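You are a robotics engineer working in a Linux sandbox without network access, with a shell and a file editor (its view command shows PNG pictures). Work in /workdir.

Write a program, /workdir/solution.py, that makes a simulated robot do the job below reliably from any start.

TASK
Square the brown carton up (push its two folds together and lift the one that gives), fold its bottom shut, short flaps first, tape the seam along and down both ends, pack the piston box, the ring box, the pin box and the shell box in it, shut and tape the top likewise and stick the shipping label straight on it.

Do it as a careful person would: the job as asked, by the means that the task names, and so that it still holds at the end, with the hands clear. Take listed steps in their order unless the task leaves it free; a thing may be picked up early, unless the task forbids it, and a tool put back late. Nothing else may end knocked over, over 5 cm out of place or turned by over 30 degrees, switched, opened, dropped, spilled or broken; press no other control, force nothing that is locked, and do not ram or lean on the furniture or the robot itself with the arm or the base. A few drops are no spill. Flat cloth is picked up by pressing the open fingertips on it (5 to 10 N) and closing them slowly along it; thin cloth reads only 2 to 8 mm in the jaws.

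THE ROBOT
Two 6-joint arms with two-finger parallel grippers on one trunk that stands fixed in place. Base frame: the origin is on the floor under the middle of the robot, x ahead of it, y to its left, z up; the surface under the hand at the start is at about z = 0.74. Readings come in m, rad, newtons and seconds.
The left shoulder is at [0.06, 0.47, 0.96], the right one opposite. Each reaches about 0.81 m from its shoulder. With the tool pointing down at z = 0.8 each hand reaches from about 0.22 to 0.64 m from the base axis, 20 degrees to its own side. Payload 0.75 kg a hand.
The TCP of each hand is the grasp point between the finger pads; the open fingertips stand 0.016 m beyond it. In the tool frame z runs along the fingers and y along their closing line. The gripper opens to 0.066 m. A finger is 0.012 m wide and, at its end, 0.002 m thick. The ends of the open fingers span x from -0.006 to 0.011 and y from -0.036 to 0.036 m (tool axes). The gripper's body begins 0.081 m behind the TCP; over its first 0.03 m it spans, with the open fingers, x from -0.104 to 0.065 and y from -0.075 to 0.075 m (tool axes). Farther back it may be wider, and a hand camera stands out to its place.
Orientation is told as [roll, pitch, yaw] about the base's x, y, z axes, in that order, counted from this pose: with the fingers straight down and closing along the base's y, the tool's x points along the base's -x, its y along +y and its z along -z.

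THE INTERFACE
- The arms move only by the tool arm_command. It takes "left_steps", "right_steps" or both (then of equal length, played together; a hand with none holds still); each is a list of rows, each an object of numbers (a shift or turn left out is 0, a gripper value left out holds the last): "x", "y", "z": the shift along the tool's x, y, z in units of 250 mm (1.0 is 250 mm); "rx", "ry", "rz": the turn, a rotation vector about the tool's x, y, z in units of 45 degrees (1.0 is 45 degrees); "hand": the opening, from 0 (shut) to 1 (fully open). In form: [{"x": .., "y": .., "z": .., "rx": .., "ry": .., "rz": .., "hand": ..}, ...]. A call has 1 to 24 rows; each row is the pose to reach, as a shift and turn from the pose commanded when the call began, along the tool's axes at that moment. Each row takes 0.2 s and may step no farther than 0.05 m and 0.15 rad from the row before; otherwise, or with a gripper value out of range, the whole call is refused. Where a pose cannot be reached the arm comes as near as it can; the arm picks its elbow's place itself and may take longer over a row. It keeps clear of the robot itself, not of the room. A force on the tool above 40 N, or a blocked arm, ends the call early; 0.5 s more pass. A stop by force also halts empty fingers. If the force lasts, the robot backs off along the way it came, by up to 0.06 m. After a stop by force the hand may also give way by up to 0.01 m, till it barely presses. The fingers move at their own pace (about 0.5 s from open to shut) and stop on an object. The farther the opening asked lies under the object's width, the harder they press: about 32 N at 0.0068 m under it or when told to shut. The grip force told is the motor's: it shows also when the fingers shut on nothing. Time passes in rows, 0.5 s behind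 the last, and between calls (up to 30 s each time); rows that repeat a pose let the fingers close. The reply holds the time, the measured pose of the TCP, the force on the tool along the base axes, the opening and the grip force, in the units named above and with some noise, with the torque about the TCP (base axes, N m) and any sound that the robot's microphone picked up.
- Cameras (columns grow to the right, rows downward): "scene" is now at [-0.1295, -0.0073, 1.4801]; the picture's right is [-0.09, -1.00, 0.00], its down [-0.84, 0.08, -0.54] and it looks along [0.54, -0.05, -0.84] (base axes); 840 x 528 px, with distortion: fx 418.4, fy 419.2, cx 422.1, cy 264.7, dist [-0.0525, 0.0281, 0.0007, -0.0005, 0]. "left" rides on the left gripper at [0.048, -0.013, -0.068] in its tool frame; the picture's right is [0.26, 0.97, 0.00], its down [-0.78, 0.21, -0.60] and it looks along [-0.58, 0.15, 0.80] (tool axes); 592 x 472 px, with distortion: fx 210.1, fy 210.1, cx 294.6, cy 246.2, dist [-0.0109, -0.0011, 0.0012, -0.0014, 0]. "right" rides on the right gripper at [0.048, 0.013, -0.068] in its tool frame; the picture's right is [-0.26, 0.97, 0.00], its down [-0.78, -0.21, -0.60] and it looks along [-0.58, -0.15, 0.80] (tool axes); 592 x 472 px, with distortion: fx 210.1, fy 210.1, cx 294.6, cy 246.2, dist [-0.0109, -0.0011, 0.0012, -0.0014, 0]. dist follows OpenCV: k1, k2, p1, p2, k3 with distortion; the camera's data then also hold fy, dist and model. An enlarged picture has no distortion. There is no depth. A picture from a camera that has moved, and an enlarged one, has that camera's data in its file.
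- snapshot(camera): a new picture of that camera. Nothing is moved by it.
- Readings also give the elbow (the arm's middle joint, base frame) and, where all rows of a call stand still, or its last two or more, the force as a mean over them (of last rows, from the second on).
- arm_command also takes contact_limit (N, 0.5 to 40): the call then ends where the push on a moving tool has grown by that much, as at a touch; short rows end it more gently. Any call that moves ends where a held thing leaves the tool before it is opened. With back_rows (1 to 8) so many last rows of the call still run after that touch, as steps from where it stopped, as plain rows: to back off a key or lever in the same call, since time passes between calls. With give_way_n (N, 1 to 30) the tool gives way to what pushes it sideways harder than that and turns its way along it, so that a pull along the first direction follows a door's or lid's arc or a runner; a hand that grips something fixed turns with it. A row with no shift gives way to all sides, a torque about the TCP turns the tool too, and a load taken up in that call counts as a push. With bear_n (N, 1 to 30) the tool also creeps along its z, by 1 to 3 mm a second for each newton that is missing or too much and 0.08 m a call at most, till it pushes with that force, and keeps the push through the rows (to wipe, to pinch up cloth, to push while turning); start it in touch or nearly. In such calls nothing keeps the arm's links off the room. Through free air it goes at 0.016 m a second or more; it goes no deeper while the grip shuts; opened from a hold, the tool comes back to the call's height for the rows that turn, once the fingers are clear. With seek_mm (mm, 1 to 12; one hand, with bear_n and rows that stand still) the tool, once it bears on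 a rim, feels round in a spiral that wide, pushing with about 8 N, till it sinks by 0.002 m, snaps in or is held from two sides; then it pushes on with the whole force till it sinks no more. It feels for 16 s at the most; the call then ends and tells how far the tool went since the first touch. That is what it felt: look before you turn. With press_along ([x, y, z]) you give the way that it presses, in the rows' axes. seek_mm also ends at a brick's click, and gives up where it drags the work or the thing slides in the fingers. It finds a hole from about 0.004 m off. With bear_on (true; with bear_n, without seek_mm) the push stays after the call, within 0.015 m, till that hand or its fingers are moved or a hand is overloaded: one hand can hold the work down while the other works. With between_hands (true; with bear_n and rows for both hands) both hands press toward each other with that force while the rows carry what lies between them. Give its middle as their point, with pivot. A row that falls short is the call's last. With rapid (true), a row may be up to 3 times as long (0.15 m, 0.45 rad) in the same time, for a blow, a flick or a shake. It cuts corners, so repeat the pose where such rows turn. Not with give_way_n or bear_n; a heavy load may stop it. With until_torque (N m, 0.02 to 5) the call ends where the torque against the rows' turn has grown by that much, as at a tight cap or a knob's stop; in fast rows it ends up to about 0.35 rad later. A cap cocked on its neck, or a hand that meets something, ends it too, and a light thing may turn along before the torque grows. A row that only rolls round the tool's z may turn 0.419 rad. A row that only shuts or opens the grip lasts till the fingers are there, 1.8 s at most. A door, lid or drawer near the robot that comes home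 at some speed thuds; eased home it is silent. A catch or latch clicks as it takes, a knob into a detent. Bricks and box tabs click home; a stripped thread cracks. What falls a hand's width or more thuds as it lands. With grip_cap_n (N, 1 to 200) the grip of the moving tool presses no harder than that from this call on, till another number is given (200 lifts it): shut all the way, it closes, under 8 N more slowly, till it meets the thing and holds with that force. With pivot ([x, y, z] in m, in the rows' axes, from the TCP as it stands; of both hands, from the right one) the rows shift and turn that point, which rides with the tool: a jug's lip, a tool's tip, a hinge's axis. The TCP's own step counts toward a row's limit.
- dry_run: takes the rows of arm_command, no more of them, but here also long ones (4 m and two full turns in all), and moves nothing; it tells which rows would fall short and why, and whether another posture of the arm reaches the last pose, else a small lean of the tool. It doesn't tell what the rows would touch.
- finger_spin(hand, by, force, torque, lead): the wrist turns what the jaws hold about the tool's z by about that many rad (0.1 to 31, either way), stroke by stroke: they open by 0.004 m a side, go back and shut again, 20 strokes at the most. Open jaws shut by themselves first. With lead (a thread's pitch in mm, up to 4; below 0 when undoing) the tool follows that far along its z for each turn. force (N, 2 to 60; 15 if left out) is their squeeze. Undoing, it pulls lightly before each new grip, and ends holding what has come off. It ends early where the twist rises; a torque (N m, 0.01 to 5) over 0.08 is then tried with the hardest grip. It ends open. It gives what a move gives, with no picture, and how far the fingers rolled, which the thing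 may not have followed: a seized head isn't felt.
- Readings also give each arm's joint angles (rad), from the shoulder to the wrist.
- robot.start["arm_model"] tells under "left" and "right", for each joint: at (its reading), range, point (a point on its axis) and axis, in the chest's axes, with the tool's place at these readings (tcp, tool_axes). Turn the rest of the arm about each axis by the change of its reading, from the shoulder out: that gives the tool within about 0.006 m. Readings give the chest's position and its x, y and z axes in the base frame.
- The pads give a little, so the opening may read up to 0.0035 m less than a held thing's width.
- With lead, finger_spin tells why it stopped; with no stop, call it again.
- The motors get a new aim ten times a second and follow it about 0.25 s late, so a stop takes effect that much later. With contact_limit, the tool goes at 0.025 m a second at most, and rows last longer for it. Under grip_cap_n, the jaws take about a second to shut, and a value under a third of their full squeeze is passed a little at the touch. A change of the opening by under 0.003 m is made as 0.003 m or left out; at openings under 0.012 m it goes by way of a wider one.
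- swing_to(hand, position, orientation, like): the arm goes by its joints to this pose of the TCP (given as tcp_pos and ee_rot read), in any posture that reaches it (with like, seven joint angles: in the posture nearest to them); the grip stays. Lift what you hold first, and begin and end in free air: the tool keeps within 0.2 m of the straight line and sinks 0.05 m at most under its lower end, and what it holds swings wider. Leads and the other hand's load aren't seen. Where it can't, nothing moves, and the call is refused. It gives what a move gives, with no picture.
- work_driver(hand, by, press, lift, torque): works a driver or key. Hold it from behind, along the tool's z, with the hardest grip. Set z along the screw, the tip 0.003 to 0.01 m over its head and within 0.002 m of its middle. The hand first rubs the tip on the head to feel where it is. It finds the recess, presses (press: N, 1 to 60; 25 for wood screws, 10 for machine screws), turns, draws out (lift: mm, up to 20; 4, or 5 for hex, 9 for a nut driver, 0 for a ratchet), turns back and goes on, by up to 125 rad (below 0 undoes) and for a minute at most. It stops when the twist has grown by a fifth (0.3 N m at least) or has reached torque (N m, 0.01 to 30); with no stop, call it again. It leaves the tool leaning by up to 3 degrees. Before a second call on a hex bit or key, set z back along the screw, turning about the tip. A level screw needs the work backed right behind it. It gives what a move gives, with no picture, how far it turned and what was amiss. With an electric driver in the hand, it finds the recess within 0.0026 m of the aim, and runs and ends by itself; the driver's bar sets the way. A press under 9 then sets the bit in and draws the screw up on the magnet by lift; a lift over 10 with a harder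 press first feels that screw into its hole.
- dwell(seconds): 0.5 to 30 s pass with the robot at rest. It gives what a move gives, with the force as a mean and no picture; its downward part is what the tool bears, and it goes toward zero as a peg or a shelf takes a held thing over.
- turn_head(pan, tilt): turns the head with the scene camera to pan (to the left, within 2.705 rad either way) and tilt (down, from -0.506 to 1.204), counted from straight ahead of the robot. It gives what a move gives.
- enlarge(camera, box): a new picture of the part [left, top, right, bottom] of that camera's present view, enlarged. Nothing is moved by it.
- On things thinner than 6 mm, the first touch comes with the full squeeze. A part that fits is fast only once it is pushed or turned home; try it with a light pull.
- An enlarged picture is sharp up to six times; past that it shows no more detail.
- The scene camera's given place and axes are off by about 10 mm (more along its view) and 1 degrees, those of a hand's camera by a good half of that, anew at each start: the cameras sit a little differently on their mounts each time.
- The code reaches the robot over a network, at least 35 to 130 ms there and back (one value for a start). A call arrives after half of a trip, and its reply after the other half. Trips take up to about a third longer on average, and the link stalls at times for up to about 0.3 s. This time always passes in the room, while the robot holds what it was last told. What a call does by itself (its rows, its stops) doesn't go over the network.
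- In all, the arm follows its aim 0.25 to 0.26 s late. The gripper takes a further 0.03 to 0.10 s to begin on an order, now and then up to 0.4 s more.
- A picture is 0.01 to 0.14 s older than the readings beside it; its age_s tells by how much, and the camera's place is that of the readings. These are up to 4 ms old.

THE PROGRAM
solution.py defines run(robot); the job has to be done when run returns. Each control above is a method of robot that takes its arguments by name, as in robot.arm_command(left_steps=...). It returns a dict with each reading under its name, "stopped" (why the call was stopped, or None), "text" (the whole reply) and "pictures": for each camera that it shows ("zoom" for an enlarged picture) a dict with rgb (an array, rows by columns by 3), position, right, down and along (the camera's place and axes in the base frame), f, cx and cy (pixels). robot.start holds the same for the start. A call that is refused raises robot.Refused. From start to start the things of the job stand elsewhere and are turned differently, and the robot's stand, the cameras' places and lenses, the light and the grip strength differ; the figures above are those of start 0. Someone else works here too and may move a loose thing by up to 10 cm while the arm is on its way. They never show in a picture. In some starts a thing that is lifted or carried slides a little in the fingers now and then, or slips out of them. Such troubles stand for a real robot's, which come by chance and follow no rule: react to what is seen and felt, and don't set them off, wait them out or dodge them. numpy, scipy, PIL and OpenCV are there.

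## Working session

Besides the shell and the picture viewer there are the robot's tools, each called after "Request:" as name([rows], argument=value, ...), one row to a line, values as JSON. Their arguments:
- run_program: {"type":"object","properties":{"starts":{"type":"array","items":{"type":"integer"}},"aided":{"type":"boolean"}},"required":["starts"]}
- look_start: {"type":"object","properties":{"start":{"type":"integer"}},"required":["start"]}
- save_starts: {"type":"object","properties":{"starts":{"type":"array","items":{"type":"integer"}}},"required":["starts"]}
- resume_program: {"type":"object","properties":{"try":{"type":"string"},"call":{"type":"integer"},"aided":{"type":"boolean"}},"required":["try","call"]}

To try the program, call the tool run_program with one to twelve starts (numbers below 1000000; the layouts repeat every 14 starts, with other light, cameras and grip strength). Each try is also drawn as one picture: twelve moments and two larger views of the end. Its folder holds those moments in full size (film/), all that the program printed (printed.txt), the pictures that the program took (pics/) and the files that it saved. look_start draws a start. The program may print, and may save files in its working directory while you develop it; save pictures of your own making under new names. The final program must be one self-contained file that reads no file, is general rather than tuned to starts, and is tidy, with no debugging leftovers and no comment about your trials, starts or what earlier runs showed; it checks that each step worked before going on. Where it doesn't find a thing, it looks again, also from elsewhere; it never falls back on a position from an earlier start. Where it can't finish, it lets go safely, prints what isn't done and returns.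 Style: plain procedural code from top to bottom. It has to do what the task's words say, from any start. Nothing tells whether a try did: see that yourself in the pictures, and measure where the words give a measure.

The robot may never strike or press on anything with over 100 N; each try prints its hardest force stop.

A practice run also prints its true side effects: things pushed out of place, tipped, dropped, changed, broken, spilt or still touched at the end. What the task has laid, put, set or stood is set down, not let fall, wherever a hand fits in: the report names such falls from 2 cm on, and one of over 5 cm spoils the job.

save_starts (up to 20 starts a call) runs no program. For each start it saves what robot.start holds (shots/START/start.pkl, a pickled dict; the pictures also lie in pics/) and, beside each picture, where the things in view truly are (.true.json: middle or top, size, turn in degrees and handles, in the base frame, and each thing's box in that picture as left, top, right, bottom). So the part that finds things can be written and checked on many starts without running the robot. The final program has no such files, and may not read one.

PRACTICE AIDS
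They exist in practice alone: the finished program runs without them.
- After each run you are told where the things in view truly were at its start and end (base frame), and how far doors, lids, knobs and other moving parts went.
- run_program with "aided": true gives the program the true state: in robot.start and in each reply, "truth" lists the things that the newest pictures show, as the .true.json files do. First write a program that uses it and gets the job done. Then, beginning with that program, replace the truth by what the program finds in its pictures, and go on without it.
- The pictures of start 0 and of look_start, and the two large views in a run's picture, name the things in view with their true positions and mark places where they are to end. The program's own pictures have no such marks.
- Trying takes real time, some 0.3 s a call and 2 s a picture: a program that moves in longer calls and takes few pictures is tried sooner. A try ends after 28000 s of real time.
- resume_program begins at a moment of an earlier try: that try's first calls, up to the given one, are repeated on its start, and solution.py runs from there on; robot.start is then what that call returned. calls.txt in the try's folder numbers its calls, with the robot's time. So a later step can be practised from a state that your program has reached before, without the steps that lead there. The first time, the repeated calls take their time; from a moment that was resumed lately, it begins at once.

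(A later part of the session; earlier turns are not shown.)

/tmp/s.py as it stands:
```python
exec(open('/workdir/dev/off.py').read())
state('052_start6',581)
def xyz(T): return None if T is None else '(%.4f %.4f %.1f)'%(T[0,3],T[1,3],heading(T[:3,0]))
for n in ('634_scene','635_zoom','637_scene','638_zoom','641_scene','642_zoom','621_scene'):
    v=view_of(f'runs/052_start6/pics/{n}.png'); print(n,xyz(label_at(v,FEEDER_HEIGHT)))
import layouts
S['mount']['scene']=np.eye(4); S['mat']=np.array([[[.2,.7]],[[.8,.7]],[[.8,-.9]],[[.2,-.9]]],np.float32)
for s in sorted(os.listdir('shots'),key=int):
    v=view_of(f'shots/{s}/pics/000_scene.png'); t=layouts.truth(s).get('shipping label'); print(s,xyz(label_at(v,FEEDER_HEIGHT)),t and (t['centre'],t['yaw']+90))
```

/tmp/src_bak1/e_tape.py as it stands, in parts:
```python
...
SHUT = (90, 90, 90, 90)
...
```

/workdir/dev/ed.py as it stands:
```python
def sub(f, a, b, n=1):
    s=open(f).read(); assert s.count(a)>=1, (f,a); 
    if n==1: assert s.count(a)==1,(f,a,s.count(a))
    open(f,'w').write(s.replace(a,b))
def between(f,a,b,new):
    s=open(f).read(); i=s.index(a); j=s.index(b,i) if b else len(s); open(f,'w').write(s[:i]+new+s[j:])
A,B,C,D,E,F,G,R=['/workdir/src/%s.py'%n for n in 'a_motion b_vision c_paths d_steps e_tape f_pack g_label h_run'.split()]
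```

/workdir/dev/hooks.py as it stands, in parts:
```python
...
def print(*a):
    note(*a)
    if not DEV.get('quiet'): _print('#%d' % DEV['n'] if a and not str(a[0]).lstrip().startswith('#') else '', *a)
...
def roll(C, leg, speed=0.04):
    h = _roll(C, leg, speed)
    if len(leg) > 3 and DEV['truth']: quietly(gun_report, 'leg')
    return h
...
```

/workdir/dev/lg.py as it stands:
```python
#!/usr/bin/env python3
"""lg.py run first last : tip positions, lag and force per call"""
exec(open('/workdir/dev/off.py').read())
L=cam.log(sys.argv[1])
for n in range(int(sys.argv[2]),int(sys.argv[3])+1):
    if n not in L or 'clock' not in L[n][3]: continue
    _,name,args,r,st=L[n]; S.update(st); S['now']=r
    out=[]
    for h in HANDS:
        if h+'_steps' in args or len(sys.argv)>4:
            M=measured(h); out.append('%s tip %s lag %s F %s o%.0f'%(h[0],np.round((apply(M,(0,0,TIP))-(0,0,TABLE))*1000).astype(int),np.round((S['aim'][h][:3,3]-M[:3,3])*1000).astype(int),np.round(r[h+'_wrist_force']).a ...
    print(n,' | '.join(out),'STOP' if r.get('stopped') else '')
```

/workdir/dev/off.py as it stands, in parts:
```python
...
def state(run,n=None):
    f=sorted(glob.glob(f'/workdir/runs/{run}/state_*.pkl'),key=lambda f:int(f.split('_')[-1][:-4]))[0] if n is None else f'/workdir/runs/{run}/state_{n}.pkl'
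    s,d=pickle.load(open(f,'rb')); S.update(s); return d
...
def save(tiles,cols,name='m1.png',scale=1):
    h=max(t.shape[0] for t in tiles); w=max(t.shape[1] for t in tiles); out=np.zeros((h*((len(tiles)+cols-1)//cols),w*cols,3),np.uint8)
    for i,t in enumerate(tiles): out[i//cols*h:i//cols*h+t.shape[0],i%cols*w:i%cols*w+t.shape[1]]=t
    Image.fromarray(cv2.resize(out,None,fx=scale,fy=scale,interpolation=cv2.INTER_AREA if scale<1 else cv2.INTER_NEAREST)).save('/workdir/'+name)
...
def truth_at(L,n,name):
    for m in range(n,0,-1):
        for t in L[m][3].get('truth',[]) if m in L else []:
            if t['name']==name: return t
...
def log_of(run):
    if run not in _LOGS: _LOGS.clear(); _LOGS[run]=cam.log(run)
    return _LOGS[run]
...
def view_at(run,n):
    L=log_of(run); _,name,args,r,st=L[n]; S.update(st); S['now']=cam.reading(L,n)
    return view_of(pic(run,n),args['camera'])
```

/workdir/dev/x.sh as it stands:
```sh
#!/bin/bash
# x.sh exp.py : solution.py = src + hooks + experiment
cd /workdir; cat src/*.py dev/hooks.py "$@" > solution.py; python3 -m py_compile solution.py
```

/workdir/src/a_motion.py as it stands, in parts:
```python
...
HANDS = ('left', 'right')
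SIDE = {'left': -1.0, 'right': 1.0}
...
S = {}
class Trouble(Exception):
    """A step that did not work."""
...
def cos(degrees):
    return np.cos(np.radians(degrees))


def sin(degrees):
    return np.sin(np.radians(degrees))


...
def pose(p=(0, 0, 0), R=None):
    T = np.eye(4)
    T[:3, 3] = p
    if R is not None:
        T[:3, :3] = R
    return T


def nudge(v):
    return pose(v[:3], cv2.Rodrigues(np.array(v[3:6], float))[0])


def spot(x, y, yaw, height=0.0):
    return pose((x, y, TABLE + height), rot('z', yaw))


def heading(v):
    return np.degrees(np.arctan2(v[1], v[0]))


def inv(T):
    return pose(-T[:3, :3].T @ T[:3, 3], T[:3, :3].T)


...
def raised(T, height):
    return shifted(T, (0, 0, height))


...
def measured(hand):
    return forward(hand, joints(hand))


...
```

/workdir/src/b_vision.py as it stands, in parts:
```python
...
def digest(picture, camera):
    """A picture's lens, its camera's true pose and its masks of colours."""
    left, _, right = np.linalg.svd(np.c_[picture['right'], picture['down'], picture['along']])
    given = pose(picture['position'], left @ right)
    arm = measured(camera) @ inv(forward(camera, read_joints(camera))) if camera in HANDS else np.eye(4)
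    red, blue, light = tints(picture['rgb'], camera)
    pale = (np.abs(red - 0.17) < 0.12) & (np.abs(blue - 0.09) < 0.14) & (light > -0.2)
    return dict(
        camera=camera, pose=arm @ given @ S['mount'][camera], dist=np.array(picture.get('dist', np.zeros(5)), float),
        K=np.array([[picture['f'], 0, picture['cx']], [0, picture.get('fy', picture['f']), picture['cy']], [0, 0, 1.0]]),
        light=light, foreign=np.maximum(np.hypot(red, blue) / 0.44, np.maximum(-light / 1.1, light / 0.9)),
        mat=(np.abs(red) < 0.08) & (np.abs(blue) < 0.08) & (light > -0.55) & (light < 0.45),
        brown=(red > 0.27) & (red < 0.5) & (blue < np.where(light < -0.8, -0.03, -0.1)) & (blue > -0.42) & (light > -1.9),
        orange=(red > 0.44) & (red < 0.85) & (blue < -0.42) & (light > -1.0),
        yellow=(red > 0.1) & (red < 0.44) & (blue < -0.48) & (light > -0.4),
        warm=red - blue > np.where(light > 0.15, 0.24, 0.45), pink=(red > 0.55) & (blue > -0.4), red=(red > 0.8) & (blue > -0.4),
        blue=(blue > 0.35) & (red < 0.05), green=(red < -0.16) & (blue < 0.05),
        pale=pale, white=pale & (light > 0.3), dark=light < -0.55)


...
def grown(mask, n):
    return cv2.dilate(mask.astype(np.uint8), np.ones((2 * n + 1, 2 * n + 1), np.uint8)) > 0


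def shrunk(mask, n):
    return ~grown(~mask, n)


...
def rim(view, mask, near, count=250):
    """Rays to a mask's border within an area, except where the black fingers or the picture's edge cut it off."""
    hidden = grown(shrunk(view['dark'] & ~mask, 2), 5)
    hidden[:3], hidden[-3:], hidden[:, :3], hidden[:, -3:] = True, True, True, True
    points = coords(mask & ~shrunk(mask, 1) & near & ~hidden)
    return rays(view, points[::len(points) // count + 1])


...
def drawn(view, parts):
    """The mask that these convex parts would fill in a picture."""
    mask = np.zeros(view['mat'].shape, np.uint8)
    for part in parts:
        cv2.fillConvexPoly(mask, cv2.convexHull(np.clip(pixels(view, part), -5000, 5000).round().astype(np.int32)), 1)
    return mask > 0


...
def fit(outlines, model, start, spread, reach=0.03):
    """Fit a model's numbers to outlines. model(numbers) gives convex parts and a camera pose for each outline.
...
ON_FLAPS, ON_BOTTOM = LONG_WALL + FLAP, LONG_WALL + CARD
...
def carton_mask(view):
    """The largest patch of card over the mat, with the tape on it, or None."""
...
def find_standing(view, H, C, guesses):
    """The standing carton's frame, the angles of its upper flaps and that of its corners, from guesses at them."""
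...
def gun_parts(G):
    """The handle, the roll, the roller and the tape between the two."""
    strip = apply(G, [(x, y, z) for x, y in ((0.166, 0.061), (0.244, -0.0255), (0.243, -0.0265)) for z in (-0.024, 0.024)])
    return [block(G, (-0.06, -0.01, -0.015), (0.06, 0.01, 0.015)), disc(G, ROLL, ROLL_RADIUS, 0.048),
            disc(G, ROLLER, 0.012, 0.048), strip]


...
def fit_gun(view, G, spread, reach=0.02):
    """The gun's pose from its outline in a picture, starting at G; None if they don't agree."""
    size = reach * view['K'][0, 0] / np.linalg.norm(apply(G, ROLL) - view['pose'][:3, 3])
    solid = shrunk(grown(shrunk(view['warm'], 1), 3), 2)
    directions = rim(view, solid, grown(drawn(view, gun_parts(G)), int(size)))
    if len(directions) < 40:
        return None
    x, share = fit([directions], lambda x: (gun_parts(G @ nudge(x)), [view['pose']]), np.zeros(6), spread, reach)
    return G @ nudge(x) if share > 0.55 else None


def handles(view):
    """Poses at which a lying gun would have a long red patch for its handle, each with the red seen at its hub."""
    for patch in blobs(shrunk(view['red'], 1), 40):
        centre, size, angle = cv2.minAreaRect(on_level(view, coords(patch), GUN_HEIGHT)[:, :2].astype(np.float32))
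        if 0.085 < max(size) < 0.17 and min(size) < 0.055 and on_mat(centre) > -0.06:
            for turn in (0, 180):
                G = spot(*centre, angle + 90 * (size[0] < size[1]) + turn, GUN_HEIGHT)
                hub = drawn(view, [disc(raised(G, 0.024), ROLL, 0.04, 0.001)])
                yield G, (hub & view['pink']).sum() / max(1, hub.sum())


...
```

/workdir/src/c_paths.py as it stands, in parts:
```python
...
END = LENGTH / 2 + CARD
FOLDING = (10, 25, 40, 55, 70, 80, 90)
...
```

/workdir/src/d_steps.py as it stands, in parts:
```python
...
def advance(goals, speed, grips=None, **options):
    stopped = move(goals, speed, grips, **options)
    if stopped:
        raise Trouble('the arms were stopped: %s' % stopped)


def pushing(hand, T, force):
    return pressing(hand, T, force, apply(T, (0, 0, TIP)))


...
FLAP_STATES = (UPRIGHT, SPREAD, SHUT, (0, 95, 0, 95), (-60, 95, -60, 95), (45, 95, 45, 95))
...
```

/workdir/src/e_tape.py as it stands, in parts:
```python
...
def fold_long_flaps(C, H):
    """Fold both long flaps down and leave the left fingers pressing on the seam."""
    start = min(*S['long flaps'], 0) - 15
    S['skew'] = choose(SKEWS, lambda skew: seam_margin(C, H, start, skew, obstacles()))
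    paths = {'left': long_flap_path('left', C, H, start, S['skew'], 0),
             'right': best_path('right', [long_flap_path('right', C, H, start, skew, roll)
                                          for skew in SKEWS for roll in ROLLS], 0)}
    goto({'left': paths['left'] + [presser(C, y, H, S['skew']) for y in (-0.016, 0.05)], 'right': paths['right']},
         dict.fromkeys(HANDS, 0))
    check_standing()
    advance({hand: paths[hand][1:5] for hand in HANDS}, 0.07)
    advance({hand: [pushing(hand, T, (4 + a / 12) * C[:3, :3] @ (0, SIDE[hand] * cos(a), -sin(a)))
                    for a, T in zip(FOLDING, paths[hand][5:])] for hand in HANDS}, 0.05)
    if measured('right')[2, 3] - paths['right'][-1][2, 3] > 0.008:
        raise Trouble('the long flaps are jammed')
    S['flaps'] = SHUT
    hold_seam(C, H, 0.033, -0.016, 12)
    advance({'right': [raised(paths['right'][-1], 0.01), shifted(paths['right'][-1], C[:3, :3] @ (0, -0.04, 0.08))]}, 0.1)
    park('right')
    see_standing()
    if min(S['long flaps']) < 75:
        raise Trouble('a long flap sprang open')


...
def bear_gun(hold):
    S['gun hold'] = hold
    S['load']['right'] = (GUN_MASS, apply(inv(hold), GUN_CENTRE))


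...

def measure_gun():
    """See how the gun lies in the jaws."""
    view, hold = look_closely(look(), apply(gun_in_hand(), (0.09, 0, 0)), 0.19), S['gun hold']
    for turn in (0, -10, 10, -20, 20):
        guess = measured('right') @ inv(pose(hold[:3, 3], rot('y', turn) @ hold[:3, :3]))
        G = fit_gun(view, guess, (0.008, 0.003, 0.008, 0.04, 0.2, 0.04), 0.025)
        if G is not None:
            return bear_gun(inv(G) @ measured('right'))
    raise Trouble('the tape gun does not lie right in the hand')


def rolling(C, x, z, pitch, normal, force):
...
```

```bash
cd /workdir && python3 - <<'EOF'
exec(open('/workdir/dev/ed.py').read())
sub(B,"""        warm=red - blue > np.where(light > 0.15, 0.24, 0.45), pink=(red > 0.55) & (blue > -0.4), red=(red > 0.8) & (blue > -0.4),
""","""        warm=red - blue > np.where(light > 0.15, 0.24, 0.45), vivid=red - blue > 0.58,
        pink=(red > 0.55) & (blue > -0.4), red=(red > 0.8) & (blue > -0.4),
""")
between(B,"    solid = shrunk(grown(shrunk(view['warm'], 1), 3), 2)","def handles(view):",'''    best = (0.55, None)
    for mask in (view['warm'], view['vivid']):
        directions = rim(view, shrunk(grown(shrunk(mask, 1), 3), 2), grown(drawn(view, gun_parts(G)), int(size)))
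        if len(directions) >= 40 and best[0] < 0.7:
            x, share = fit([directions], lambda x: (gun_parts(G @ nudge(x)), [view['pose']]), np.zeros(6), spread, reach)
            if share > best[0]:
                best = (share, G @ nudge(x))
    return best[1]


''')
sub(E,'''    """See how the gun lies in the jaws."""''','''    """See how the gun lies in the jaws. Returns whether that could be told."""''')
sub(E,"""            return bear_gun(inv(G) @ measured('right'))
    raise Trouble('the tape gun does not lie right in the hand')
""","""            bear_gun(inv(G) @ measured('right'))
            return True
    return False
""")
sub(E,"""    measure_gun()
    roll(C, [(END + 0.032""","""    if not measure_gun():
        raise Trouble('the tape gun does not lie right in the hand')
    roll(C, [(END + 0.032""")
EOF
python3 dev/guns.py 062_start14 062_start23 062_start27 058_start11 2>&1 | tail -40; dev/x.sh dev/e0.py
```

```text
062_start14 h 5,2/-0 | R 11,3/1
062_start23 h -0,1/-1 | R 5,-1/1 | h 1,1/0 | R 6,-2/1 | R 5,-1/1 | R 6,-3/1 | R 5,-2/1
062_start27 h 2,1/-0 | R 8,-1/1 | h 3,0/1 | h 4,2/0 | R 8,-1/1
058_start11 h 6,-0/1 | Sr 8,-3/2 | h 6,-0/1 | Sr 8,-3/1 | h 6,-0/1 | Sr 8,-3/2 | h 5,-1/0 | Sr 8,-3/1
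```

Request:
run_program(starts=[14,23,24,29,16,18,19,20], aided=true)

```text
start 14: the program ran to its end; ended at 1091 s after 599 calls; force stops 0; side effects: none; picture: runs/063_start14/film.png
truly, at the start (base frame, m): brown carton middle [0.442, -0.022, 0.742], turned -109.0 degrees; piston box middle [0.46, 0.203, 0.766], turned -112.0 degrees; brown carton inside top [0.4, -0.007, 0.818], turned -109.0 degrees; ring box middle [0.56, 0.198, 0.75], turned 121.0 degrees; pin box middle [0.315, 0.214, 0.752], turned 135.0 degrees; shell box middle [0.469, 0.296, 0.754], turned 52.0 degrees; shipping label middle [0.722, -0.371, 0.815], turned -67.0 degrees; brown carton back bottom flap middle [0.309, -0.134, 0.751], turned to 0.0 degrees (shut 90.0, open 0.0); brown carton back wall middle [0.393, -0.163, 0.751], turned to 178.0 degrees (shut 90.0, open 0.0); brown carton front bottom flap middle [0.358, 0.008, 0.742], turned to 0.0 degrees (shut 90.0, open 0.0); brown carton left bottom flap middle [0.371, 0.035, 0.748], turned to 0.0 degrees (shut 90.0, open 0.0); brown carton back top flap middle [0.477, -0.192, 0.751], turned to 0.0 degrees (shut 90.0, open 0.0); brown carton left wall middle [0.452, 0.007, 0.748], turned to 2.0 degrees (shut 90.0, open 0.0); brown carton front top flap middle [0.526, -0.051, 0.742], turned to 0.0 degrees (shut 90.0, open 0.0); brown carton left top flap middle [0.532, -0.021, 0.748], turned to 0.0 degrees (shut 90.0, open 0.0)
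truly, at the end (base frame, m): brown carton middle [0.454, 0.016, 0.792], turned -91.0 degrees; brown carton inside top [0.377, 0.017, 0.748], turned -91.0 degrees; shipping label middle [0.345, 0.015, 0.845], turned -1.0 degrees
truly, parts that move: brown carton back bottom flap turns from 90 (shut) to 0 (open) degrees: 0 at the start, 0 to 90.7 on the way, 90.1 at the end; brown carton back wall turns from 90 (shut) to 0 (open) degrees: 178 at the start, 45 to 178 on the way, 91.2 at the end; brown carton front bottom flap turns from 90 (shut) to 0 (open) degrees: 0 at the start, 0 to 91 on the way, 90.1 at the end; brown carton left bottom flap turns from 90 (shut) to 0 (open) degrees: 0 at the start, 0 to 163.6 on the way, 89.7 at the end; brown carton back top flap turns from 90 (shut) to 0 (open) degrees: 0 at the start, -129.4 to 90.8 on the way, 90.5 at the end; brown carton left wall turns from 90 (shut) to 0 (open) degrees: 2 at the start, 2 to 135 on the way, 88.8 at the end; brown carton front top flap turns from 90 (shut) to 0 (open) degrees: 0 at the start, -113.5 to 90.6 on the way, 90.5 at the end; brown carton left top flap turns from 90 (shut) to 0 (open) degrees: 0 at the start, 0 to 163.4 on the way, 95.4 at the end
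   #215 fold_short_flaps STOPPED: stopped in row 3 (left hand): the held thing left the tool; the commanded pose is now the 
#599 The carton is packed, taped and labelled.

start 23: the program ran to its end; ended at 1026 s after 575 calls; force stops 0; side effects: none; picture: runs/063_start23/film.png
truly, at the start (base frame, m): brown carton middle [0.449, 0.121, 0.742], turned -97.0 degrees; piston box middle [0.631, 0.143, 0.766], turned -26.0 degrees; brown carton inside top [0.405, 0.127, 0.818], turned -97.0 degrees; ring box middle [0.291, 0.351, 0.75], turned -172.0 degrees; pin box middle [0.399, 0.382, 0.752], turned -68.0 degrees; shell box middle [0.415, 0.283, 0.754], turned 156.0 degrees; shipping label middle [0.717, -0.242, 0.815], turned -63.0 degrees; brown carton back bottom flap middle [0.342, -0.017, 0.751], turned to 0.0 degrees (shut 90.0, open 0.0); brown carton back wall middle [0.43, -0.028, 0.751], turned to 178.0 degrees (shut 90.0, open 0.0); brown carton left bottom flap middle [0.369, 0.162, 0.748], turned to 0.0 degrees (shut 90.0, open 0.0); brown carton front bottom flap middle [0.361, 0.132, 0.742], turned to 0.0 degrees (shut 90.0, open 0.0); brown carton left wall middle [0.453, 0.151, 0.748], turned to 2.0 degrees (shut 90.0, open 0.0); brown carton left top flap middle [0.537, 0.14, 0.748], turned to 0.0 degrees (shut 90.0, open 0.0); brown carton back top flap middle [0.518, -0.039, 0.751], turned to 0.0 degrees (shut 90.0, open 0.0); brown carton front top flap middle [0.537, 0.11, 0.742], turned to 0.0 degrees (shut 90.0, open 0.0)
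truly, at the end (base frame, m): brown carton middle [0.456, 0.019, 0.792], turned -92.0 degrees; brown carton inside top [0.379, 0.022, 0.748], turned -92.0 degrees; shipping label middle [0.413, 0.018, 0.845], turned -2.0 degrees
truly, parts that move: brown carton back bottom flap turns from 90 (shut) to 0 (open) degrees: 0 at the start, 0 to 90.5 on the way, 90 at the end; brown carton back wall turns from 90 (shut) to 0 (open) degrees: 178 at the start, 45 to 178 on the way, 92.5 at the end; brown carton left bottom flap turns from 90 (shut) to 0 (open) degrees: 0 at the start, 0 to 162.6 on the way, 89.7 at the end; brown carton front bottom flap turns from 90 (shut) to 0 (open) degrees: 0 at the start, 0 to 90.5 on the way, 90.1 at the end; brown carton left wall turns from 90 (shut) to 0 (open) degrees: 2 at the start, 2 to 135 on the way, 87.5 at the end; brown carton left top flap turns from 90 (shut) to 0 (open) degrees: 0 at the start, 0 to 165.3 on the way, 95.5 at the end; brown carton back top flap turns from 90 (shut) to 0 (open) degrees: 0 at the start, -128.5 to 90.5 on the way, 90.1 at the end; brown carton front top flap turns from 90 (shut) to 0 (open) degrees: 0 at the start, -112.8 to 90.5 on the way, 90.4 at the end
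#575 The carton is packed, taped and labelled.

start 24: the program ran to its end; ended at 973 s after 563 calls; force stops 0; side effects: none; picture: runs/063_start24/film.png
truly, at the start (base frame, m): brown carton middle [0.404, 0.024, 0.742], turned -71.0 degrees; piston box middle [0.428, 0.199, 0.766], turned -157.0 degrees; brown carton inside top [0.362, 0.01, 0.818], turned -71.0 degrees; ring box middle [0.588, 0.195, 0.75], turned -155.0 degrees; pin box middle [0.47, 0.354, 0.752], turned 131.0 degrees; shell box middle [0.579, 0.111, 0.754], turned 94.0 degrees; shipping label middle [0.639, -0.248, 0.815], turned -109.0 degrees; brown carton back bottom flap middle [0.369, -0.146, 0.751], turned to 0.0 degrees (shut 90.0, open 0.0); brown carton front bottom flap middle [0.32, -0.005, 0.742], turned to 0.0 degrees (shut 90.0, open 0.0); brown carton left bottom flap middle [0.314, 0.025, 0.748], turned to 0.0 degrees (shut 90.0, open 0.0); brown carton left wall middle [0.395, 0.053, 0.748], turned to 2.0 degrees (shut 90.0, open 0.0); brown carton back wall middle [0.453, -0.117, 0.751], turned to 178.0 degrees (shut 90.0, open 0.0); brown carton left top flap middle [0.475, 0.08, 0.748], turned to 0.0 degrees (shut 90.0, open 0.0); brown carton front top flap middle [0.488, 0.053, 0.742], turned to 0.0 degrees (shut 90.0, open 0.0); brown carton back top flap middle [0.537, -0.088, 0.751], turned to 0.0 degrees (shut 90.0, open 0.0)
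truly, at the end (base frame, m): brown carton middle [0.458, 0.018, 0.792], turned -92.0 degrees; brown carton inside top [0.381, 0.02, 0.748], turned -92.0 degrees; shipping label middle [0.415, 0.015, 0.845], turned -1.0 degrees
truly, parts that move: brown carton back bottom flap turns from 90 (shut) to 0 (open) degrees: 0 at the start, 0 to 90.6 on the way, 90 at the end; brown carton front bottom flap turns from 90 (shut) to 0 (open) degrees: 0 at the start, 0 to 90.6 on the way, 90.1 at the end; brown carton left bottom flap turns from 90 (shut) to 0 (open) degrees: 0 at the start, 0 to 165.9 on the way, 89.7 at the end; brown carton left wall turns from 90 (shut) to 0 (open) degrees: 2 at the start, 2 to 135 on the way, 88 at the end; brown carton back wall turns from 90 (shut) to 0 (open) degrees: 178 at the start, 45 to 178 on the way, 92 at the end; brown carton left top flap turns from 90 (shut) to 0 (open) degrees: 0 at the start, 0 to 165.3 on the way, 95 at the end; brown carton front top flap turns from 90 (shut) to 0 (open) degrees: 0 at the start, -113.1 to 90.5 on the way, 90.5 at the end; brown carton back top flap turns from 90 (shut) to 0 (open) degrees: 0 at the start, -126.2 to 90.5 on the way, 90.1 at the end
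   #426 fold_short_flaps STOPPED: stopped in row 1 (left hand): the held thing left the tool; the commanded pose is now the 
#563 The carton is packed, taped and labelled.

start 29: the program ran to its end; ended at 1132 s after 639 calls; force stops 0; side effects: none; picture: runs/063_start29/film.png
truly, at the start (base frame, m): brown carton middle [0.426, -0.011, 0.742], turned -74.0 degrees; piston box middle [0.615, -0.059, 0.766], turned -16.0 degrees; brown carton inside top [0.383, -0.023, 0.818], turned -74.0 degrees; ring box middle [0.446, 0.21, 0.75], turned -98.0 degrees; pin box middle [0.313, 0.311, 0.752], turned -36.0 degrees; shell box middle [0.534, 0.199, 0.754], turned 159.0 degrees; shipping label middle [0.625, -0.335, 0.815], turned -85.0 degrees; brown carton back bottom flap middle [0.381, -0.179, 0.751], turned to 0.0 degrees (shut 90.0, open 0.0); brown carton front bottom flap middle [0.341, -0.035, 0.742], turned to 0.0 degrees (shut 90.0, open 0.0); brown carton left bottom flap middle [0.336, -0.005, 0.748], turned to 0.0 degrees (shut 90.0, open 0.0); brown carton back wall middle [0.467, -0.155, 0.751], turned to 178.0 degrees (shut 90.0, open 0.0); brown carton left wall middle [0.418, 0.018, 0.748], turned to 2.0 degrees (shut 90.0, open 0.0); brown carton back top flap middle [0.552, -0.131, 0.751], turned to 0.0 degrees (shut 90.0, open 0.0); brown carton front top flap middle [0.512, 0.013, 0.742], turned to 0.0 degrees (shut 90.0, open 0.0); brown carton left top flap middle [0.5, 0.041, 0.748], turned to 0.0 degrees (shut 90.0, open 0.0); red tape gun middle [0.429, -0.436, 0.769], turned 10.0 degrees
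truly, at the end (base frame, m): brown carton middle [0.458, 0.018, 0.792], turned -91.0 degrees; brown carton inside top [0.382, 0.02, 0.748], turned -91.0 degrees; shipping label middle [0.345, 0.017, 0.845], turned -3.0 degrees
truly, parts that move: brown carton back bottom flap turns from 90 (shut) to 0 (open) degrees: 0 at the start, 0 to 90.6 on the way, 90 at the end; brown carton front bottom flap turns from 90 (shut) to 0 (open) degrees: 0 at the start, 0 to 90.8 on the way, 90.1 at the end; brown carton left bottom flap turns from 90 (shut) to 0 (open) degrees: 0 at the start, 0 to 164.8 on the way, 89.7 at the end; brown carton back wall turns from 90 (shut) to 0 (open) degrees: 178 at the start, 45 to 178 on the way, 91.5 at the end; brown carton left wall turns from 90 (shut) to 0 (open) degrees: 2 at the start, 2 to 135 on the way, 88.5 at the end; brown carton back top flap turns from 90 (shut) to 0 (open) degrees: 0 at the start, -125.4 to 90.6 on the way, 90.4 at the end; brown carton front top flap turns from 90 (shut) to 0 (open) degrees: 0 at the start, -112.2 to 90.5 on the way, 90.4 at the end; brown carton left top flap turns from 90 (shut) to 0 (open) degrees: 0 at the start, 0 to 163.9 on the way, 94.2 at the end
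   #257 fold_short_flaps STOPPED: stopped in row 2 (left hand): the held thing left the tool; the commanded pose is now the 
   #501 fold_short_flaps STOPPED: stopped in row 1 (right hand): the held thing left the tool; the commanded pose is now the
#639 The carton is packed, taped and labelled.

start 16: the program ran to its end; ended at 535 s after 325 calls; force stops 0; side effects: none; picture: runs/063_start16/film.png
truly, at the start (base frame, m): brown carton middle [0.452, -0.059, 0.742], turned -87.0 degrees; piston box middle [0.586, 0.145, 0.766], turned -40.0 degrees; brown carton inside top [0.407, -0.061, 0.818], turned -87.0 degrees; ring box middle [0.474, 0.329, 0.75], turned 111.0 degrees; pin box middle [0.656, 0.251, 0.752], turned -97.0 degrees; shell box middle [0.321, 0.18, 0.754], turned 159.0 degrees; shipping label middle [0.696, -0.315, 0.815], turned -117.0 degrees; brown carton left bottom flap middle [0.365, -0.034, 0.748], turned to 0.0 degrees (shut 90.0, open 0.0); brown carton front bottom flap middle [0.363, -0.064, 0.742], turned to 0.0 degrees (shut 90.0, open 0.0); brown carton back bottom flap middle [0.372, -0.214, 0.751], turned to 0.0 degrees (shut 90.0, open 0.0); brown carton left wall middle [0.45, -0.029, 0.748], turned to 2.0 degrees (shut 90.0, open 0.0); brown carton back wall middle [0.461, -0.208, 0.751], turned to 178.0 degrees (shut 90.0, open 0.0); brown carton left top flap middle [0.535, -0.024, 0.748], turned to 0.0 degrees (shut 90.0, open 0.0); brown carton front top flap middle [0.54, -0.053, 0.742], turned to 0.0 degrees (shut 90.0, open 0.0); brown carton back top flap middle [0.549, -0.203, 0.751], turned to 0.0 degrees (shut 90.0, open 0.0)
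truly, at the end (base frame, m): brown carton middle [0.269, -0.284, 0.866], turned -39.0 degrees; piston box middle [0.439, 0.455, 0.766], turned 42.0 degrees; brown carton inside top [0.317, -0.224, 0.911], turned -39.0 degrees; ring box middle [0.475, 0.372, 0.75], turned -59.0 degrees; pin box middle [0.656, 0.251, 0.752], turned -97.0 degrees; shell box middle [0.376, 0.393, 0.754], turned 31.0 degrees; shipping label middle [0.696, -0.315, 0.815], turned -117.0 degrees; brown carton back bottom flap middle [0.368, -0.172, 0.955], turned to 5.6 degrees (shut 90.0, open 0.0); brown carton front bottom flap middle [0.287, -0.261, 0.942], turned to 50.3 degrees (shut 90.0, open 0.0); brown carton right bottom flap middle [0.374, -0.268, 0.91], turned to 95.3 degrees (shut 90.0, open 0.0); brown carton right wall middle [0.403, -0.293, 0.866], turned to 87.4 degrees (shut 90.0, open 0.0)
truly, parts that move: brown carton left bottom flap turns from 90 (shut) to 0 (open) degrees: 0 at the start, 0 to 165.6 on the way, 95.5 at the end; brown carton front bottom flap turns from 90 (shut) to 0 (open) degrees: 0 at the start, 0 to 90.5 on the way, 50.3 at the end; brown carton back bottom flap turns from 90 (shut) to 0 (open) degrees: 0 at the start, 0 to 5.6 on the way, 5.6 at the end; brown carton left wall turns from 90 (shut) to 0 (open) degrees: 2 at the start, 2 to 135 on the way, 87.4 at the end; brown carton back wall turns from 90 (shut) to 0 (open) degrees: 178 at the start, 45 to 178 on the way, 92.6 at the end; brown carton left top flap turns from 90 (shut) to 0 (open) degrees: 0 at the start, 0 to 0 on the way, -0 at the end; brown carton front top flap turns from 90 (shut) to 0 (open) degrees: 0 at the start, 0 to 1.2 on the way, 1.2 at the end; brown carton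 back top flap turns from 90 (shut) to 0 (open) degrees: 0 at the start, -1.1 to 0.1 on the way, -0.9 at the end
   #209 fold_short_flaps STOPPED: stopped in row 1 (left hand): the held thing left the tool; the commanded pose is now the 
#242 shut and tape: a long flap sprang open
#257 shut and tape: the carton was moved
#290 shut and tape: a long flap sprang open
#323 shut and tape: a long flap sprang open
#323 Not done: shut and tape the bottom, put the tape gun down, turn the carton over, open its top, pack the piston box, pack the ring box, pack the pin box, pack the shell box, shut and tape the top, put the tape gun back, stick the label on, check the label.

start 18: the program ran to its end; ended at 1021 s after 602 calls; force stops 0; side effects: none; picture: runs/063_start18/film.png
truly, at the start (base frame, m): piston box middle [0.585, 0.245, 0.766], turned -147.0 degrees; brown carton inside top [0.384, -0.11, 0.818], turned -78.0 degrees; ring box middle [0.627, 0.119, 0.75], turned -127.0 degrees; pin box middle [0.369, 0.069, 0.752], turned -178.0 degrees; shell box middle [0.465, 0.111, 0.754], turned 144.0 degrees; shipping label middle [0.711, -0.368, 0.815], turned -115.0 degrees; brown carton left bottom flap middle [0.339, -0.089, 0.748], turned to 0.0 degrees (shut 90.0, open 0.0); brown carton front bottom flap middle [0.341, -0.119, 0.742], turned to 0.0 degrees (shut 90.0, open 0.0); brown carton left wall middle [0.422, -0.071, 0.748], turned to 2.0 degrees (shut 90.0, open 0.0); brown carton back bottom flap middle [0.373, -0.266, 0.751], turned to 0.0 degrees (shut 90.0, open 0.0); brown carton back wall middle [0.46, -0.247, 0.751], turned to 178.0 degrees (shut 90.0, open 0.0); brown carton left top flap middle [0.505, -0.053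, 0.748], turned to 0.0 degrees (shut 90.0, open 0.0); brown carton front top flap middle [0.515, -0.082, 0.742], turned to 0.0 degrees (shut 90.0, open 0.0); brown carton back top flap middle [0.546, -0.228, 0.751], turned to 0.0 degrees (shut 90.0, open 0.0)
truly, at the end (base frame, m): brown carton middle [0.454, 0.015, 0.792], turned -92.0 degrees; brown carton inside top [0.377, 0.018, 0.748], turned -92.0 degrees; shipping label middle [0.407, 0.011, 0.845], turned -3.0 degrees
truly, parts that move: brown carton left bottom flap turns from 90 (shut) to 0 (open) degrees: 0 at the start, 0 to 163.7 on the way, 89.7 at the end; brown carton front bottom flap turns from 90 (shut) to 0 (open) degrees: 0 at the start, 0 to 90.5 on the way, 90.1 at the end; brown carton left wall turns from 90 (shut) to 0 (open) degrees: 2 at the start, 2 to 135 on the way, 87.5 at the end; brown carton back bottom flap turns from 90 (shut) to 0 (open) degrees: 0 at the start, 0 to 90.5 on the way, 90 at the end; brown carton back wall turns from 90 (shut) to 0 (open) degrees: 178 at the start, 45 to 178 on the way, 92.5 at the end; brown carton left top flap turns from 90 (shut) to 0 (open) degrees: 0 at the start, 0 to 163.1 on the way, 94.1 at the end; brown carton front top flap turns from 90 (shut) to 0 (open) degrees: 0 at the start, -108 to 90.4 on the way, 90.4 at the end; brown carton back top flap turns from 90 (shut) to 0 (open) degrees: 0 at the start, -124.4 to 90.5 on the way, 90 at the end
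   #184 fold_short_flaps STOPPED: stopped in row 3 (left hand): the held thing left the tool; the commanded pose is now the 
   #468 fold_short_flaps STOPPED: stopped in row 2 (right hand): the held thing left the tool; the commanded pose is now the
#602 The carton is packed, taped and labelled.

start 19: the program ran to its end; ended at 1093 s after 631 calls; force stops 0; side effects: none; picture: runs/063_start19/film.png
truly, at the start (base frame, m): brown carton middle [0.355, -0.126, 0.742], turned -3.0 degrees; piston box middle [0.435, 0.069, 0.766], turned 34.0 degrees; brown carton inside top [0.353, -0.171, 0.818], turned -3.0 degrees; ring box middle [0.483, 0.176, 0.75], turned -130.0 degrees; pin box middle [0.305, 0.125, 0.752], turned 166.0 degrees; shell box middle [0.463, 0.294, 0.754], turned -140.0 degrees; shipping label middle [0.649, -0.426, 0.815], turned -104.0 degrees; brown carton front bottom flap middle [0.351, -0.215, 0.742], turned to 0.0 degrees (shut 90.0, open 0.0); brown carton left bottom flap middle [0.321, -0.209, 0.748], turned to 0.0 degrees (shut 90.0, open 0.0); brown carton back bottom flap middle [0.501, -0.222, 0.751], turned to 0.0 degrees (shut 90.0, open 0.0); brown carton left wall middle [0.325, -0.125, 0.748], turned to 2.0 degrees (shut 90.0, open 0.0); brown carton left top flap middle [0.329, -0.04, 0.748], turned to 0.0 degrees (shut 90.0, open 0.0); brown carton back wall middle [0.505, -0.133, 0.751], turned to 178.0 degrees (shut 90.0, open 0.0); brown carton front top flap middle [0.359, -0.037, 0.742], turned to 0.0 degrees (shut 90.0, open 0.0); brown carton back top flap middle [0.509, -0.044, 0.751], turned to 0.0 degrees (shut 90.0, open 0.0); red tape gun middle [0.429, -0.536, 0.769], turned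 10.0 degrees
truly, at the end (base frame, m): brown carton middle [0.445, 0.016, 0.792], turned -93.0 degrees; brown carton inside top [0.368, 0.02, 0.748], turned -93.0 degrees; shipping label middle [0.398, 0.014, 0.845], turned -3.0 degrees
truly, parts that move: brown carton front bottom flap turns from 90 (shut) to 0 (open) degrees: 0 at the start, 0 to 90.5 on the way, 90.1 at the end; brown carton left bottom flap turns from 90 (shut) to 0 (open) degrees: 0 at the start, 0 to 164.3 on the way, 89.7 at the end; brown carton back bottom flap turns from 90 (shut) to 0 (open) degrees: 0 at the start, 0 to 90.4 on the way, 90 at the end; brown carton left wall turns from 90 (shut) to 0 (open) degrees: 2 at the start, 2 to 135 on the way, 87.5 at the end; brown carton left top flap turns from 90 (shut) to 0 (open) degrees: 0 at the start, 0 to 165.1 on the way, 94.8 at the end; brown carton back wall turns from 90 (shut) to 0 (open) degrees: 178 at the start, 45 to 178 on the way, 92.5 at the end; brown carton front top flap turns from 90 (shut) to 0 (open) degrees: 0 at the start, -109.7 to 90.4 on the way, 90.4 at the end; brown carton back top flap turns from 90 (shut) to 0 (open) degrees: 0 at the start, -125.9 to 90.5 on the way, 90 at the end
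   #252 fold_short_flaps STOPPED: stopped in row 2 (left hand): the held thing left the tool; the commanded pose is now the 
   #496 fold_short_flaps STOPPED: stopped in row 1 (left hand): the held thing left the tool; the commanded pose is now the 
#631 The carton is packed, taped and labelled.

start 20: the program ran to its end; ended at 528 s after 303 calls; force stops 0; side effects: none; picture: runs/063_start20/film.png
truly, at the start (base frame, m): brown carton middle [0.415, 0.035, 0.742], turned -90.0 degrees; piston box middle [0.56, 0.275, 0.766], turned -33.0 degrees; brown carton inside top [0.37, 0.035, 0.818], turned -90.0 degrees; ring box middle [0.335, 0.339, 0.75], turned -177.0 degrees; pin box middle [0.611, 0.187, 0.752], turned -18.0 degrees; shell box middle [0.448, 0.37, 0.754], turned -121.0 degrees; shipping label middle [0.615, -0.31, 0.815], turned -90.0 degrees; brown carton back bottom flap middle [0.326, -0.115, 0.751], turned to 0.0 degrees (shut 90.0, open 0.0); brown carton back wall middle [0.415, -0.115, 0.751], turned to 178.0 degrees (shut 90.0, open 0.0); brown carton front bottom flap middle [0.326, 0.035, 0.742], turned to 0.0 degrees (shut 90.0, open 0.0); brown carton left bottom flap middle [0.33, 0.065, 0.748], turned to 0.0 degrees (shut 90.0, open 0.0); brown carton back top flap middle [0.504, -0.115, 0.751], turned to 0.0 degrees (shut 90.0, open 0.0); brown carton left wall middle [0.415, 0.065, 0.748], turned to 2.0 degrees (shut 90.0, open 0.0); brown carton front top flap middle [0.504, 0.035, 0.742], turned to 0.0 degrees (shut 90.0, open 0.0); brown carton left top flap middle [0.5, 0.065, 0.748], turned to 0.0 degrees (shut 90.0, open 0.0); red tape gun middle [0.429, -0.436, 0.769], turned 10.0 degrees
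truly, at the end (base frame, m): brown carton middle [0.242, -0.289, 0.866], turned -50.0 degrees; piston box middle [0.56, 0.275, 0.766], turned -33.0 degrees; brown carton inside top [0.301, -0.24, 0.911], turned -50.0 degrees; ring box middle [0.37, 0.403, 0.75], turned 32.0 degrees; pin box middle [0.611, 0.187, 0.752], turned -18.0 degrees; shell box middle [0.471, 0.404, 0.754], turned 36.0 degrees; shipping label middle [0.615, -0.31, 0.815], turned -90.0 degrees; brown carton front bottom flap middle [0.264, -0.271, 0.943], turned to 47.9 degrees (shut 90.0, open 0.0); brown carton back bottom flap middle [0.358, -0.194, 0.955], turned to 5.7 degrees (shut 90.0, open 0.0); brown carton right bottom flap middle [0.346, -0.293, 0.91], turned to 95.4 degrees (shut 90.0, open 0.0); brown carton left bottom flap middle [0.258, -0.187, 0.91], turned to 95.0 degrees (shut 90.0, open 0.0); brown carton right wall middle [0.37, -0.322, 0.866], turned to 89.9 degrees (shut 90.0, open 0.0); brown carton back wall middle [0.361, -0.191, 0.866], turned to 90.1 degrees (shut 90.0, open 0.0); brown carton left wall middle [0.233, -0.158, 0.866], turned to 89.9 degrees (shut 90.0, open 0.0); brown carton front top flap middle [0.243, -0.289, 0.778], turned to 0.7 degrees (shut 90.0, open 0.0); brown carton right top flap middle [0.37, -0.322, 0.782], turned to 0.2 degrees (shut 90.0, open 0.0)
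truly, parts that move: brown carton back bottom flap turns from 90 (shut) to 0 (open) degrees: 0 at the start, 0 to 5.9 on the way, 5.7 at the end; brown carton back wall turns from 90 (shut) to 0 (open) degrees: 178 at the start, 45 to 178 on the way, 90.1 at the end; brown carton front bottom flap turns from 90 (shut) to 0 (open) degrees: 0 at the start, 0 to 90.4 on the way, 47.9 at the end; brown carton left bottom flap turns from 90 (shut) to 0 (open) degrees: 0 at the start, 0 to 164.7 on the way, 95 at the end; brown carton back top flap turns from 90 (shut) to 0 (open) degrees: 0 at the start, -1.8 to 0.9 on the way, -0.7 at the end; brown carton left wall turns from 90 (shut) to 0 (open) degrees: 2 at the start, 2 to 135 on the way, 89.9 at the end; brown carton front top flap turns from 90 (shut) to 0 (open) degrees: 0 at the start, 0 to 1.9 on the way, 0.7 at the end; brown carton left top flap turns from 90 (shut) to 0 (open) degrees: 0 at the start, -0.2 to 0 on the way, -0.2 at the end
   #187 fold_short_flaps STOPPED: stopped in row 1 (left hand): the held thing left the tool; the commanded pose is now the 
#220 shut and tape: a long flap sprang open
#253 shut and tape: a long flap sprang open
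#286 shut and tape: a long flap sprang open
#301 shut and tape: the carton was moved
#301 Not done: shut and tape the bottom, put the tape gun down, turn the carton over, open its top, pack the piston box, pack the ring box, pack the pin box, pack the shell box, shut and tape the top, put the tape gun back, stick the label on, check the label.
```

```bash
cd /workdir && grep -h plan runs/063_start*/notes.txt; python3 dev/lg.py 063_start20 203 220; python3 dev/lg.py 063_start16 225 242;  cat > dev/t1.py <<'EOF'
exec(open('/workdir/dev/off.py').read())
tiles=[]
for run,ns in (('063_start20',range(203,221)),('063_start16',range(225,243))):
  state(run); L=log_of(run)
  k=[n for n in ns if L[n][1]=='enlarge']; print(k)
  for n in k[-3:]:
    z=view_at(run,n); tiles+=[z['rgb']]
    carton_view=lambda v:(z,carton_mask(z)); t=truth_at(L,n,'brown carton'); C=spot(t['centre'][0],t['centre'][1],t['yaw'])@pose((0,0.0768,0))
    r=find_standing(z,ON_FLAPS,C,FLAP_STATES[3:]); print(n,C[:2,3],t['yaw'],r and (r[0][:3,3],heading(r[0][:3,0]),r[1],r[2]))
save(tiles,3,scale=0.6)
EOF
python3 dev/t1.py
```

```text
plan (0.421 0.020 -90) (0.381 0.020 -90) (0.395 -0.150 -49)
plan (0.419 0.020 -90) (0.380 0.020 -90) (0.395 -0.150 -49)
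plan (0.405 0.020 -90) (0.380 0.020 -90) (0.365 -0.150 -46)
plan (0.380 0.020 -90) (0.380 0.020 -90) (0.350 -0.150 -49)
plan (0.405 0.060 -90) (0.380 0.020 -90) (0.350 -0.180 -52)
plan (0.405 0.100 -90) (0.380 0.020 -90) (0.365 -0.135 -46)
plan (0.405 0.060 -90) (0.380 0.020 -90) (0.365 -0.150 -46)
plan (0.405 0.060 -90) (0.380 0.020 -90) (0.350 -0.180 -52)
203 l tip [386 156 142] lag [ 0  1 -3] F [ 1 -1  2] o60 | r tip [ 380 -116  142] lag [-1 -1 -3] F [2 0 2] o60 
204 l tip [387 132 138] lag [ -4 -10   3] F [-5 14 -1] o60 | r tip [380 -90 137] lag [-3  8  4] F [ -6 -13   2] o60 
205 l tip [298 -53 137] lag [ 3 -4  5] F [-6 13  0] o60 | r tip [ 414 -244  138] lag [-6 12  1] F [-1 -9  0] o60 
206 l tip [266 -72 140] lag [ 0  1 -1] F [ 2 -5 -1] o60 | r tip [ 434 -289  139] lag [0 0 0] F [-6 -1 -1] o60 
207 l tip [265 -71 209] lag [0 0 0] F [ 0  1 -3] o60 | r tip [ 435 -289  207] lag [0 0 2] F [-1  0 -2] o60 
208 l tip [453 359 488] lag [2 2 1] F [ 3 -1  3] o60 | r tip [ 325 -282  433] lag [0 1 1] F [4 1 4] o60 
211 l tip [425 -85 311] lag [ 1  0 -2] F [-6  7 -2] o0 | r tip [ 251 -235  314] lag [ 0 -1  0] F [2 3 3] o0 
214 l tip [ 403 -106  237] lag [ 0  1 -4] F [ 2 -2 -2] o0 | r tip [ 274 -217  239] lag [0 1 0] F [-3 -4 -1] o0 
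215 l tip [ 367 -130  155] lag [-8 -2 -6] F [2 1 3] o0 | r tip [ 313 -185  183] lag [ -3  -3 -11] F [ 0 -1 13] o0 
216 l tip [ 331 -163  152] lag [-10  -2  -8] F [4 2 4] o0 
217 r tip [ 284 -208  265] lag [1 1 2] F [ 0  0 -4] o0 
218 r tip [ 477 -348  534] lag [ 1 -1 -1] F [-4 -1 -4] o0 
225 l tip [385 155 140] lag [ 1  1 -1] F [ 0 -1  1] o60 | r tip [ 379 -119  141] lag [ 1 -1 -2] F [0 0 3] o60 
226 l tip [389 130 139] lag [-6 -9  3] F [-4 13  0] o60 | r tip [383 -93 140] lag [-5  9  2] F [ -6 -13   0] o60 
227 l tip [333 -31 139] lag [ 3 -4  4] F [-8 13  0] o60 | r tip [ 456 -217  140] lag [-8 13  0] F [-2 -9  0] o60 
228 l tip [306 -46 139] lag [-1  0  0] F [ 3 -6 -1] o60 | r tip [ 485 -254  141] lag [ 0  0 -2] F [-6 -2 -1] o60 
229 l tip [303 -47 209] lag [1 1 0] F [ 0  0 -4] o60 | r tip [ 485 -255  209] lag [0 1 0] F [ 0  0 -3] o60 
230 l tip [457 355 492] lag [1 2 1] F [ 3 -1  3] o60 | r tip [ 300 -292  426] lag [ 0  1 -1] F [4 1 3] o60 
233 l tip [459 -55 311] lag [ 2  0 -2] F [-7  5 -2] o0 | r tip [ 297 -216  314] lag [-1  0  1] F [3 2 1] o0 
236 l tip [441 -76 236] lag [-1  0 -2] F [ 2 -2 -1] o0 | r tip [ 316 -196  238] lag [1 1 1] F [-3 -3 -2] o0 
237 l tip [ 405 -103  153] lag [-8 -4 -4] F [3 1 3] o0 | r tip [ 354 -162  183] lag [ -4  -3 -13] F [-2 -1 14] o0 
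238 l tip [ 362 -142  145] lag [ 0  2 -2] F [ 0 -1  1] o0 
239 r tip [ 326 -184  266] lag [ 1 -2  1] F [ 0  0 -3] o0 
240 r tip [ 474 -326  537] lag [ 2 -2  2] F [ 1  1 -2] o0 
[210, 213, 220]
210 [ 0.352 -0.174] -50.0 (array([ 0.35 , -0.178,  0.74 ]), np.float64(-49.57674022865595), array([-0.039, 94.98 ,  0.208, 94.981]), np.float64(86.22016843237766))
213 [ 0.352 -0.174] -50.0 (array([ 0.351, -0.178,  0.74 ]), np.float64(-49.59960496159041), array([-0.394, 94.975,  0.454, 94.977]), np.float64(86.30592165272047))
220 [ 0.289 -0.253] -64.0 None
[232, 235, 242]
232 [ 0.386 -0.154] -47.0 (array([ 0.391, -0.152,  0.74 ]), np.float64(-45.978807425831135), array([ 0.045, 94.11 , -0.024, 94.987]), np.float64(86.35397393676246))
235 [ 0.386 -0.154] -47.0 (array([ 0.391, -0.152,  0.74 ]), np.float64(-45.900439929298734), array([ 0.271, 94.981, -0.259, 94.982]), np.float64(86.37129852637125))
242 [ 0.308 -0.223] -45.0 (array([ 0.315, -0.222,  0.74 ]), np.float64(-43.32110249531358), array([-0.008, 94.499,  4.5  , 94.981]), np.float64(86.6930605936474))
```

```bash
cd /workdir && python3 - <<'EOF'
exec(open('/workdir/dev/ed.py').read())
sub(E,'''    """Fold both long flaps down and leave the left fingers pressing on the seam."""''','''    """Fold the long flaps down in turn, the other hand backing the carton, and leave the left fingers on the seam."""''')
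between(E,"    advance({hand: [pushing(hand, T, (4 + a / 12)","    S['flaps'] = SHUT","""    advance({'left': pushing('left', raised(paths['left'][4], -0.03), -3 * C[:3, 1])}, 0.05)
    for hand in HANDS[::-1]:
        arc = [pushing(hand, T, (4 + a / 12) * C[:3, :3] @ (0, SIDE[hand] * cos(a), -sin(a)))
               for a, T in zip(FOLDING, paths[hand][5:])]
        advance({hand: paths[hand][4:5] + arc}, 0.05)
        if abs(measured(hand)[2, 3] - paths[hand][-1][2, 3]) > 0.01:
            raise Trouble('a long flap does not come to lie flat')
""")
EOF
sed -n '/^def fold_long_flaps/,/^def lifting_arc/p' src/e_tape.py; grep MARK runs/063_start20/notes.txt runs/063_start16/notes.txt | grep shut; 
cat > dev/e1.py <<'EOF'
RUN={20:'063_start20',16:'063_start16'}
import glob
def run(robot):
    for r,n in (('063_start20',200),('063_start16',222)):
        pass
EOF
python3 dev/lg.py 063_start20 186 202 | cut -c1-150
```

```text
def fold_long_flaps(C, H):
    """Fold the long flaps down in turn, the other hand backing the carton, and leave the left fingers on the seam."""
    start = min(*S['long flaps'], 0) - 15
    S['skew'] = choose(SKEWS, lambda skew: seam_margin(C, H, start, skew, obstacles()))
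    paths = {'left': long_flap_path('left', C, H, start, S['skew'], 0),
             'right': best_path('right', [long_flap_path('right', C, H, start, skew, roll)
                                          for skew in SKEWS for roll in ROLLS], 0)}
    goto({'left': paths['left'] + [presser(C, y, H, S['skew']) for y in (-0.016, 0.05)], 'right': paths['right']},
         dict.fromkeys(HANDS, 0))
    check_standing()
    advance({hand: paths[hand][1:5] for hand in HANDS}, 0.07)
    advance({'left': pushing('left', raised(paths['left'][4], -0.03), -3 * C[:3, 1])}, 0.05)
    for hand in HANDS[::-1]:
        arc = [pushing(hand, T, (4 + a / 12) * C[:3, :3] @ (0, SIDE[hand] * cos(a), -sin(a)))
               for a, T in zip(FOLDING, paths[hand][5:])]
        advance({hand: paths[hand][4:5] + arc}, 0.05)
        if abs(measured(hand)[2, 3] - paths[hand][-1][2, 3]) > 0.01:
            raise Trouble('a long flap does not come to lie flat')
    S['flaps'] = SHUT
    hold_seam(C, H, 0.033, -0.016, 12)
    advance({'right': [raised(paths['right'][-1], 0.01), shifted(paths['right'][-1], C[:3, :3] @ (0, -0.04, 0.08))]}, 0.1)
    park('right')
    see_standing()
    if min(S['long flaps']) < 75:
        raise Trouble('a long flap sprang open')


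def lifting_arc(G, hold):
runs/063_start20/notes.txt:MARK 179 shut_and_tape  t=300
runs/063_start16/notes.txt:MARK 201 shut_and_tape  t=343
186 l tip [379 119 139] lag [ 0  5 -6] F [ 5 -6  2] o66 | r tip [372 -77 137] lag [ 1 -6 -5] F [4 8 1] o66 
187 l tip [380 123 138] lag [-1  2 -6] F [ 0 -2  0] o13 | r tip [373 -82 135] lag [-1 -1 -2] F [ 0  0 -1] o13 STOP
188  
189 l tip [381 122 138] lag [0 1 0] F [ 1 -1  1] o66 | r tip [374 -82 134] lag [0 0 0] F [ 0 -1  0] o66 
190 l tip [379 111 278] lag [ 0  0 -9] F [ 0  0 -3] o66 | r tip [374 -72 277] lag [ 0  1 -8] F [-1 -1 -3] o66 
191 l tip [358 334 431] lag [ 4 -4 -7] F [ 3 -1  3] o66 | r tip [ 355 -340  427] lag [ 1  4 -6] F [4 2 3] o66 
192  
193  
200 l tip [386 157 211] lag [ 0  0 -2] F [ 1 -1  2] o60 | r tip [ 380 -118  210] lag [-1  0 -1] F [1 1 3] o60 
```

```bash
cd /workdir && dev/x.sh dev/e0.py
```

```text
(no output)
```

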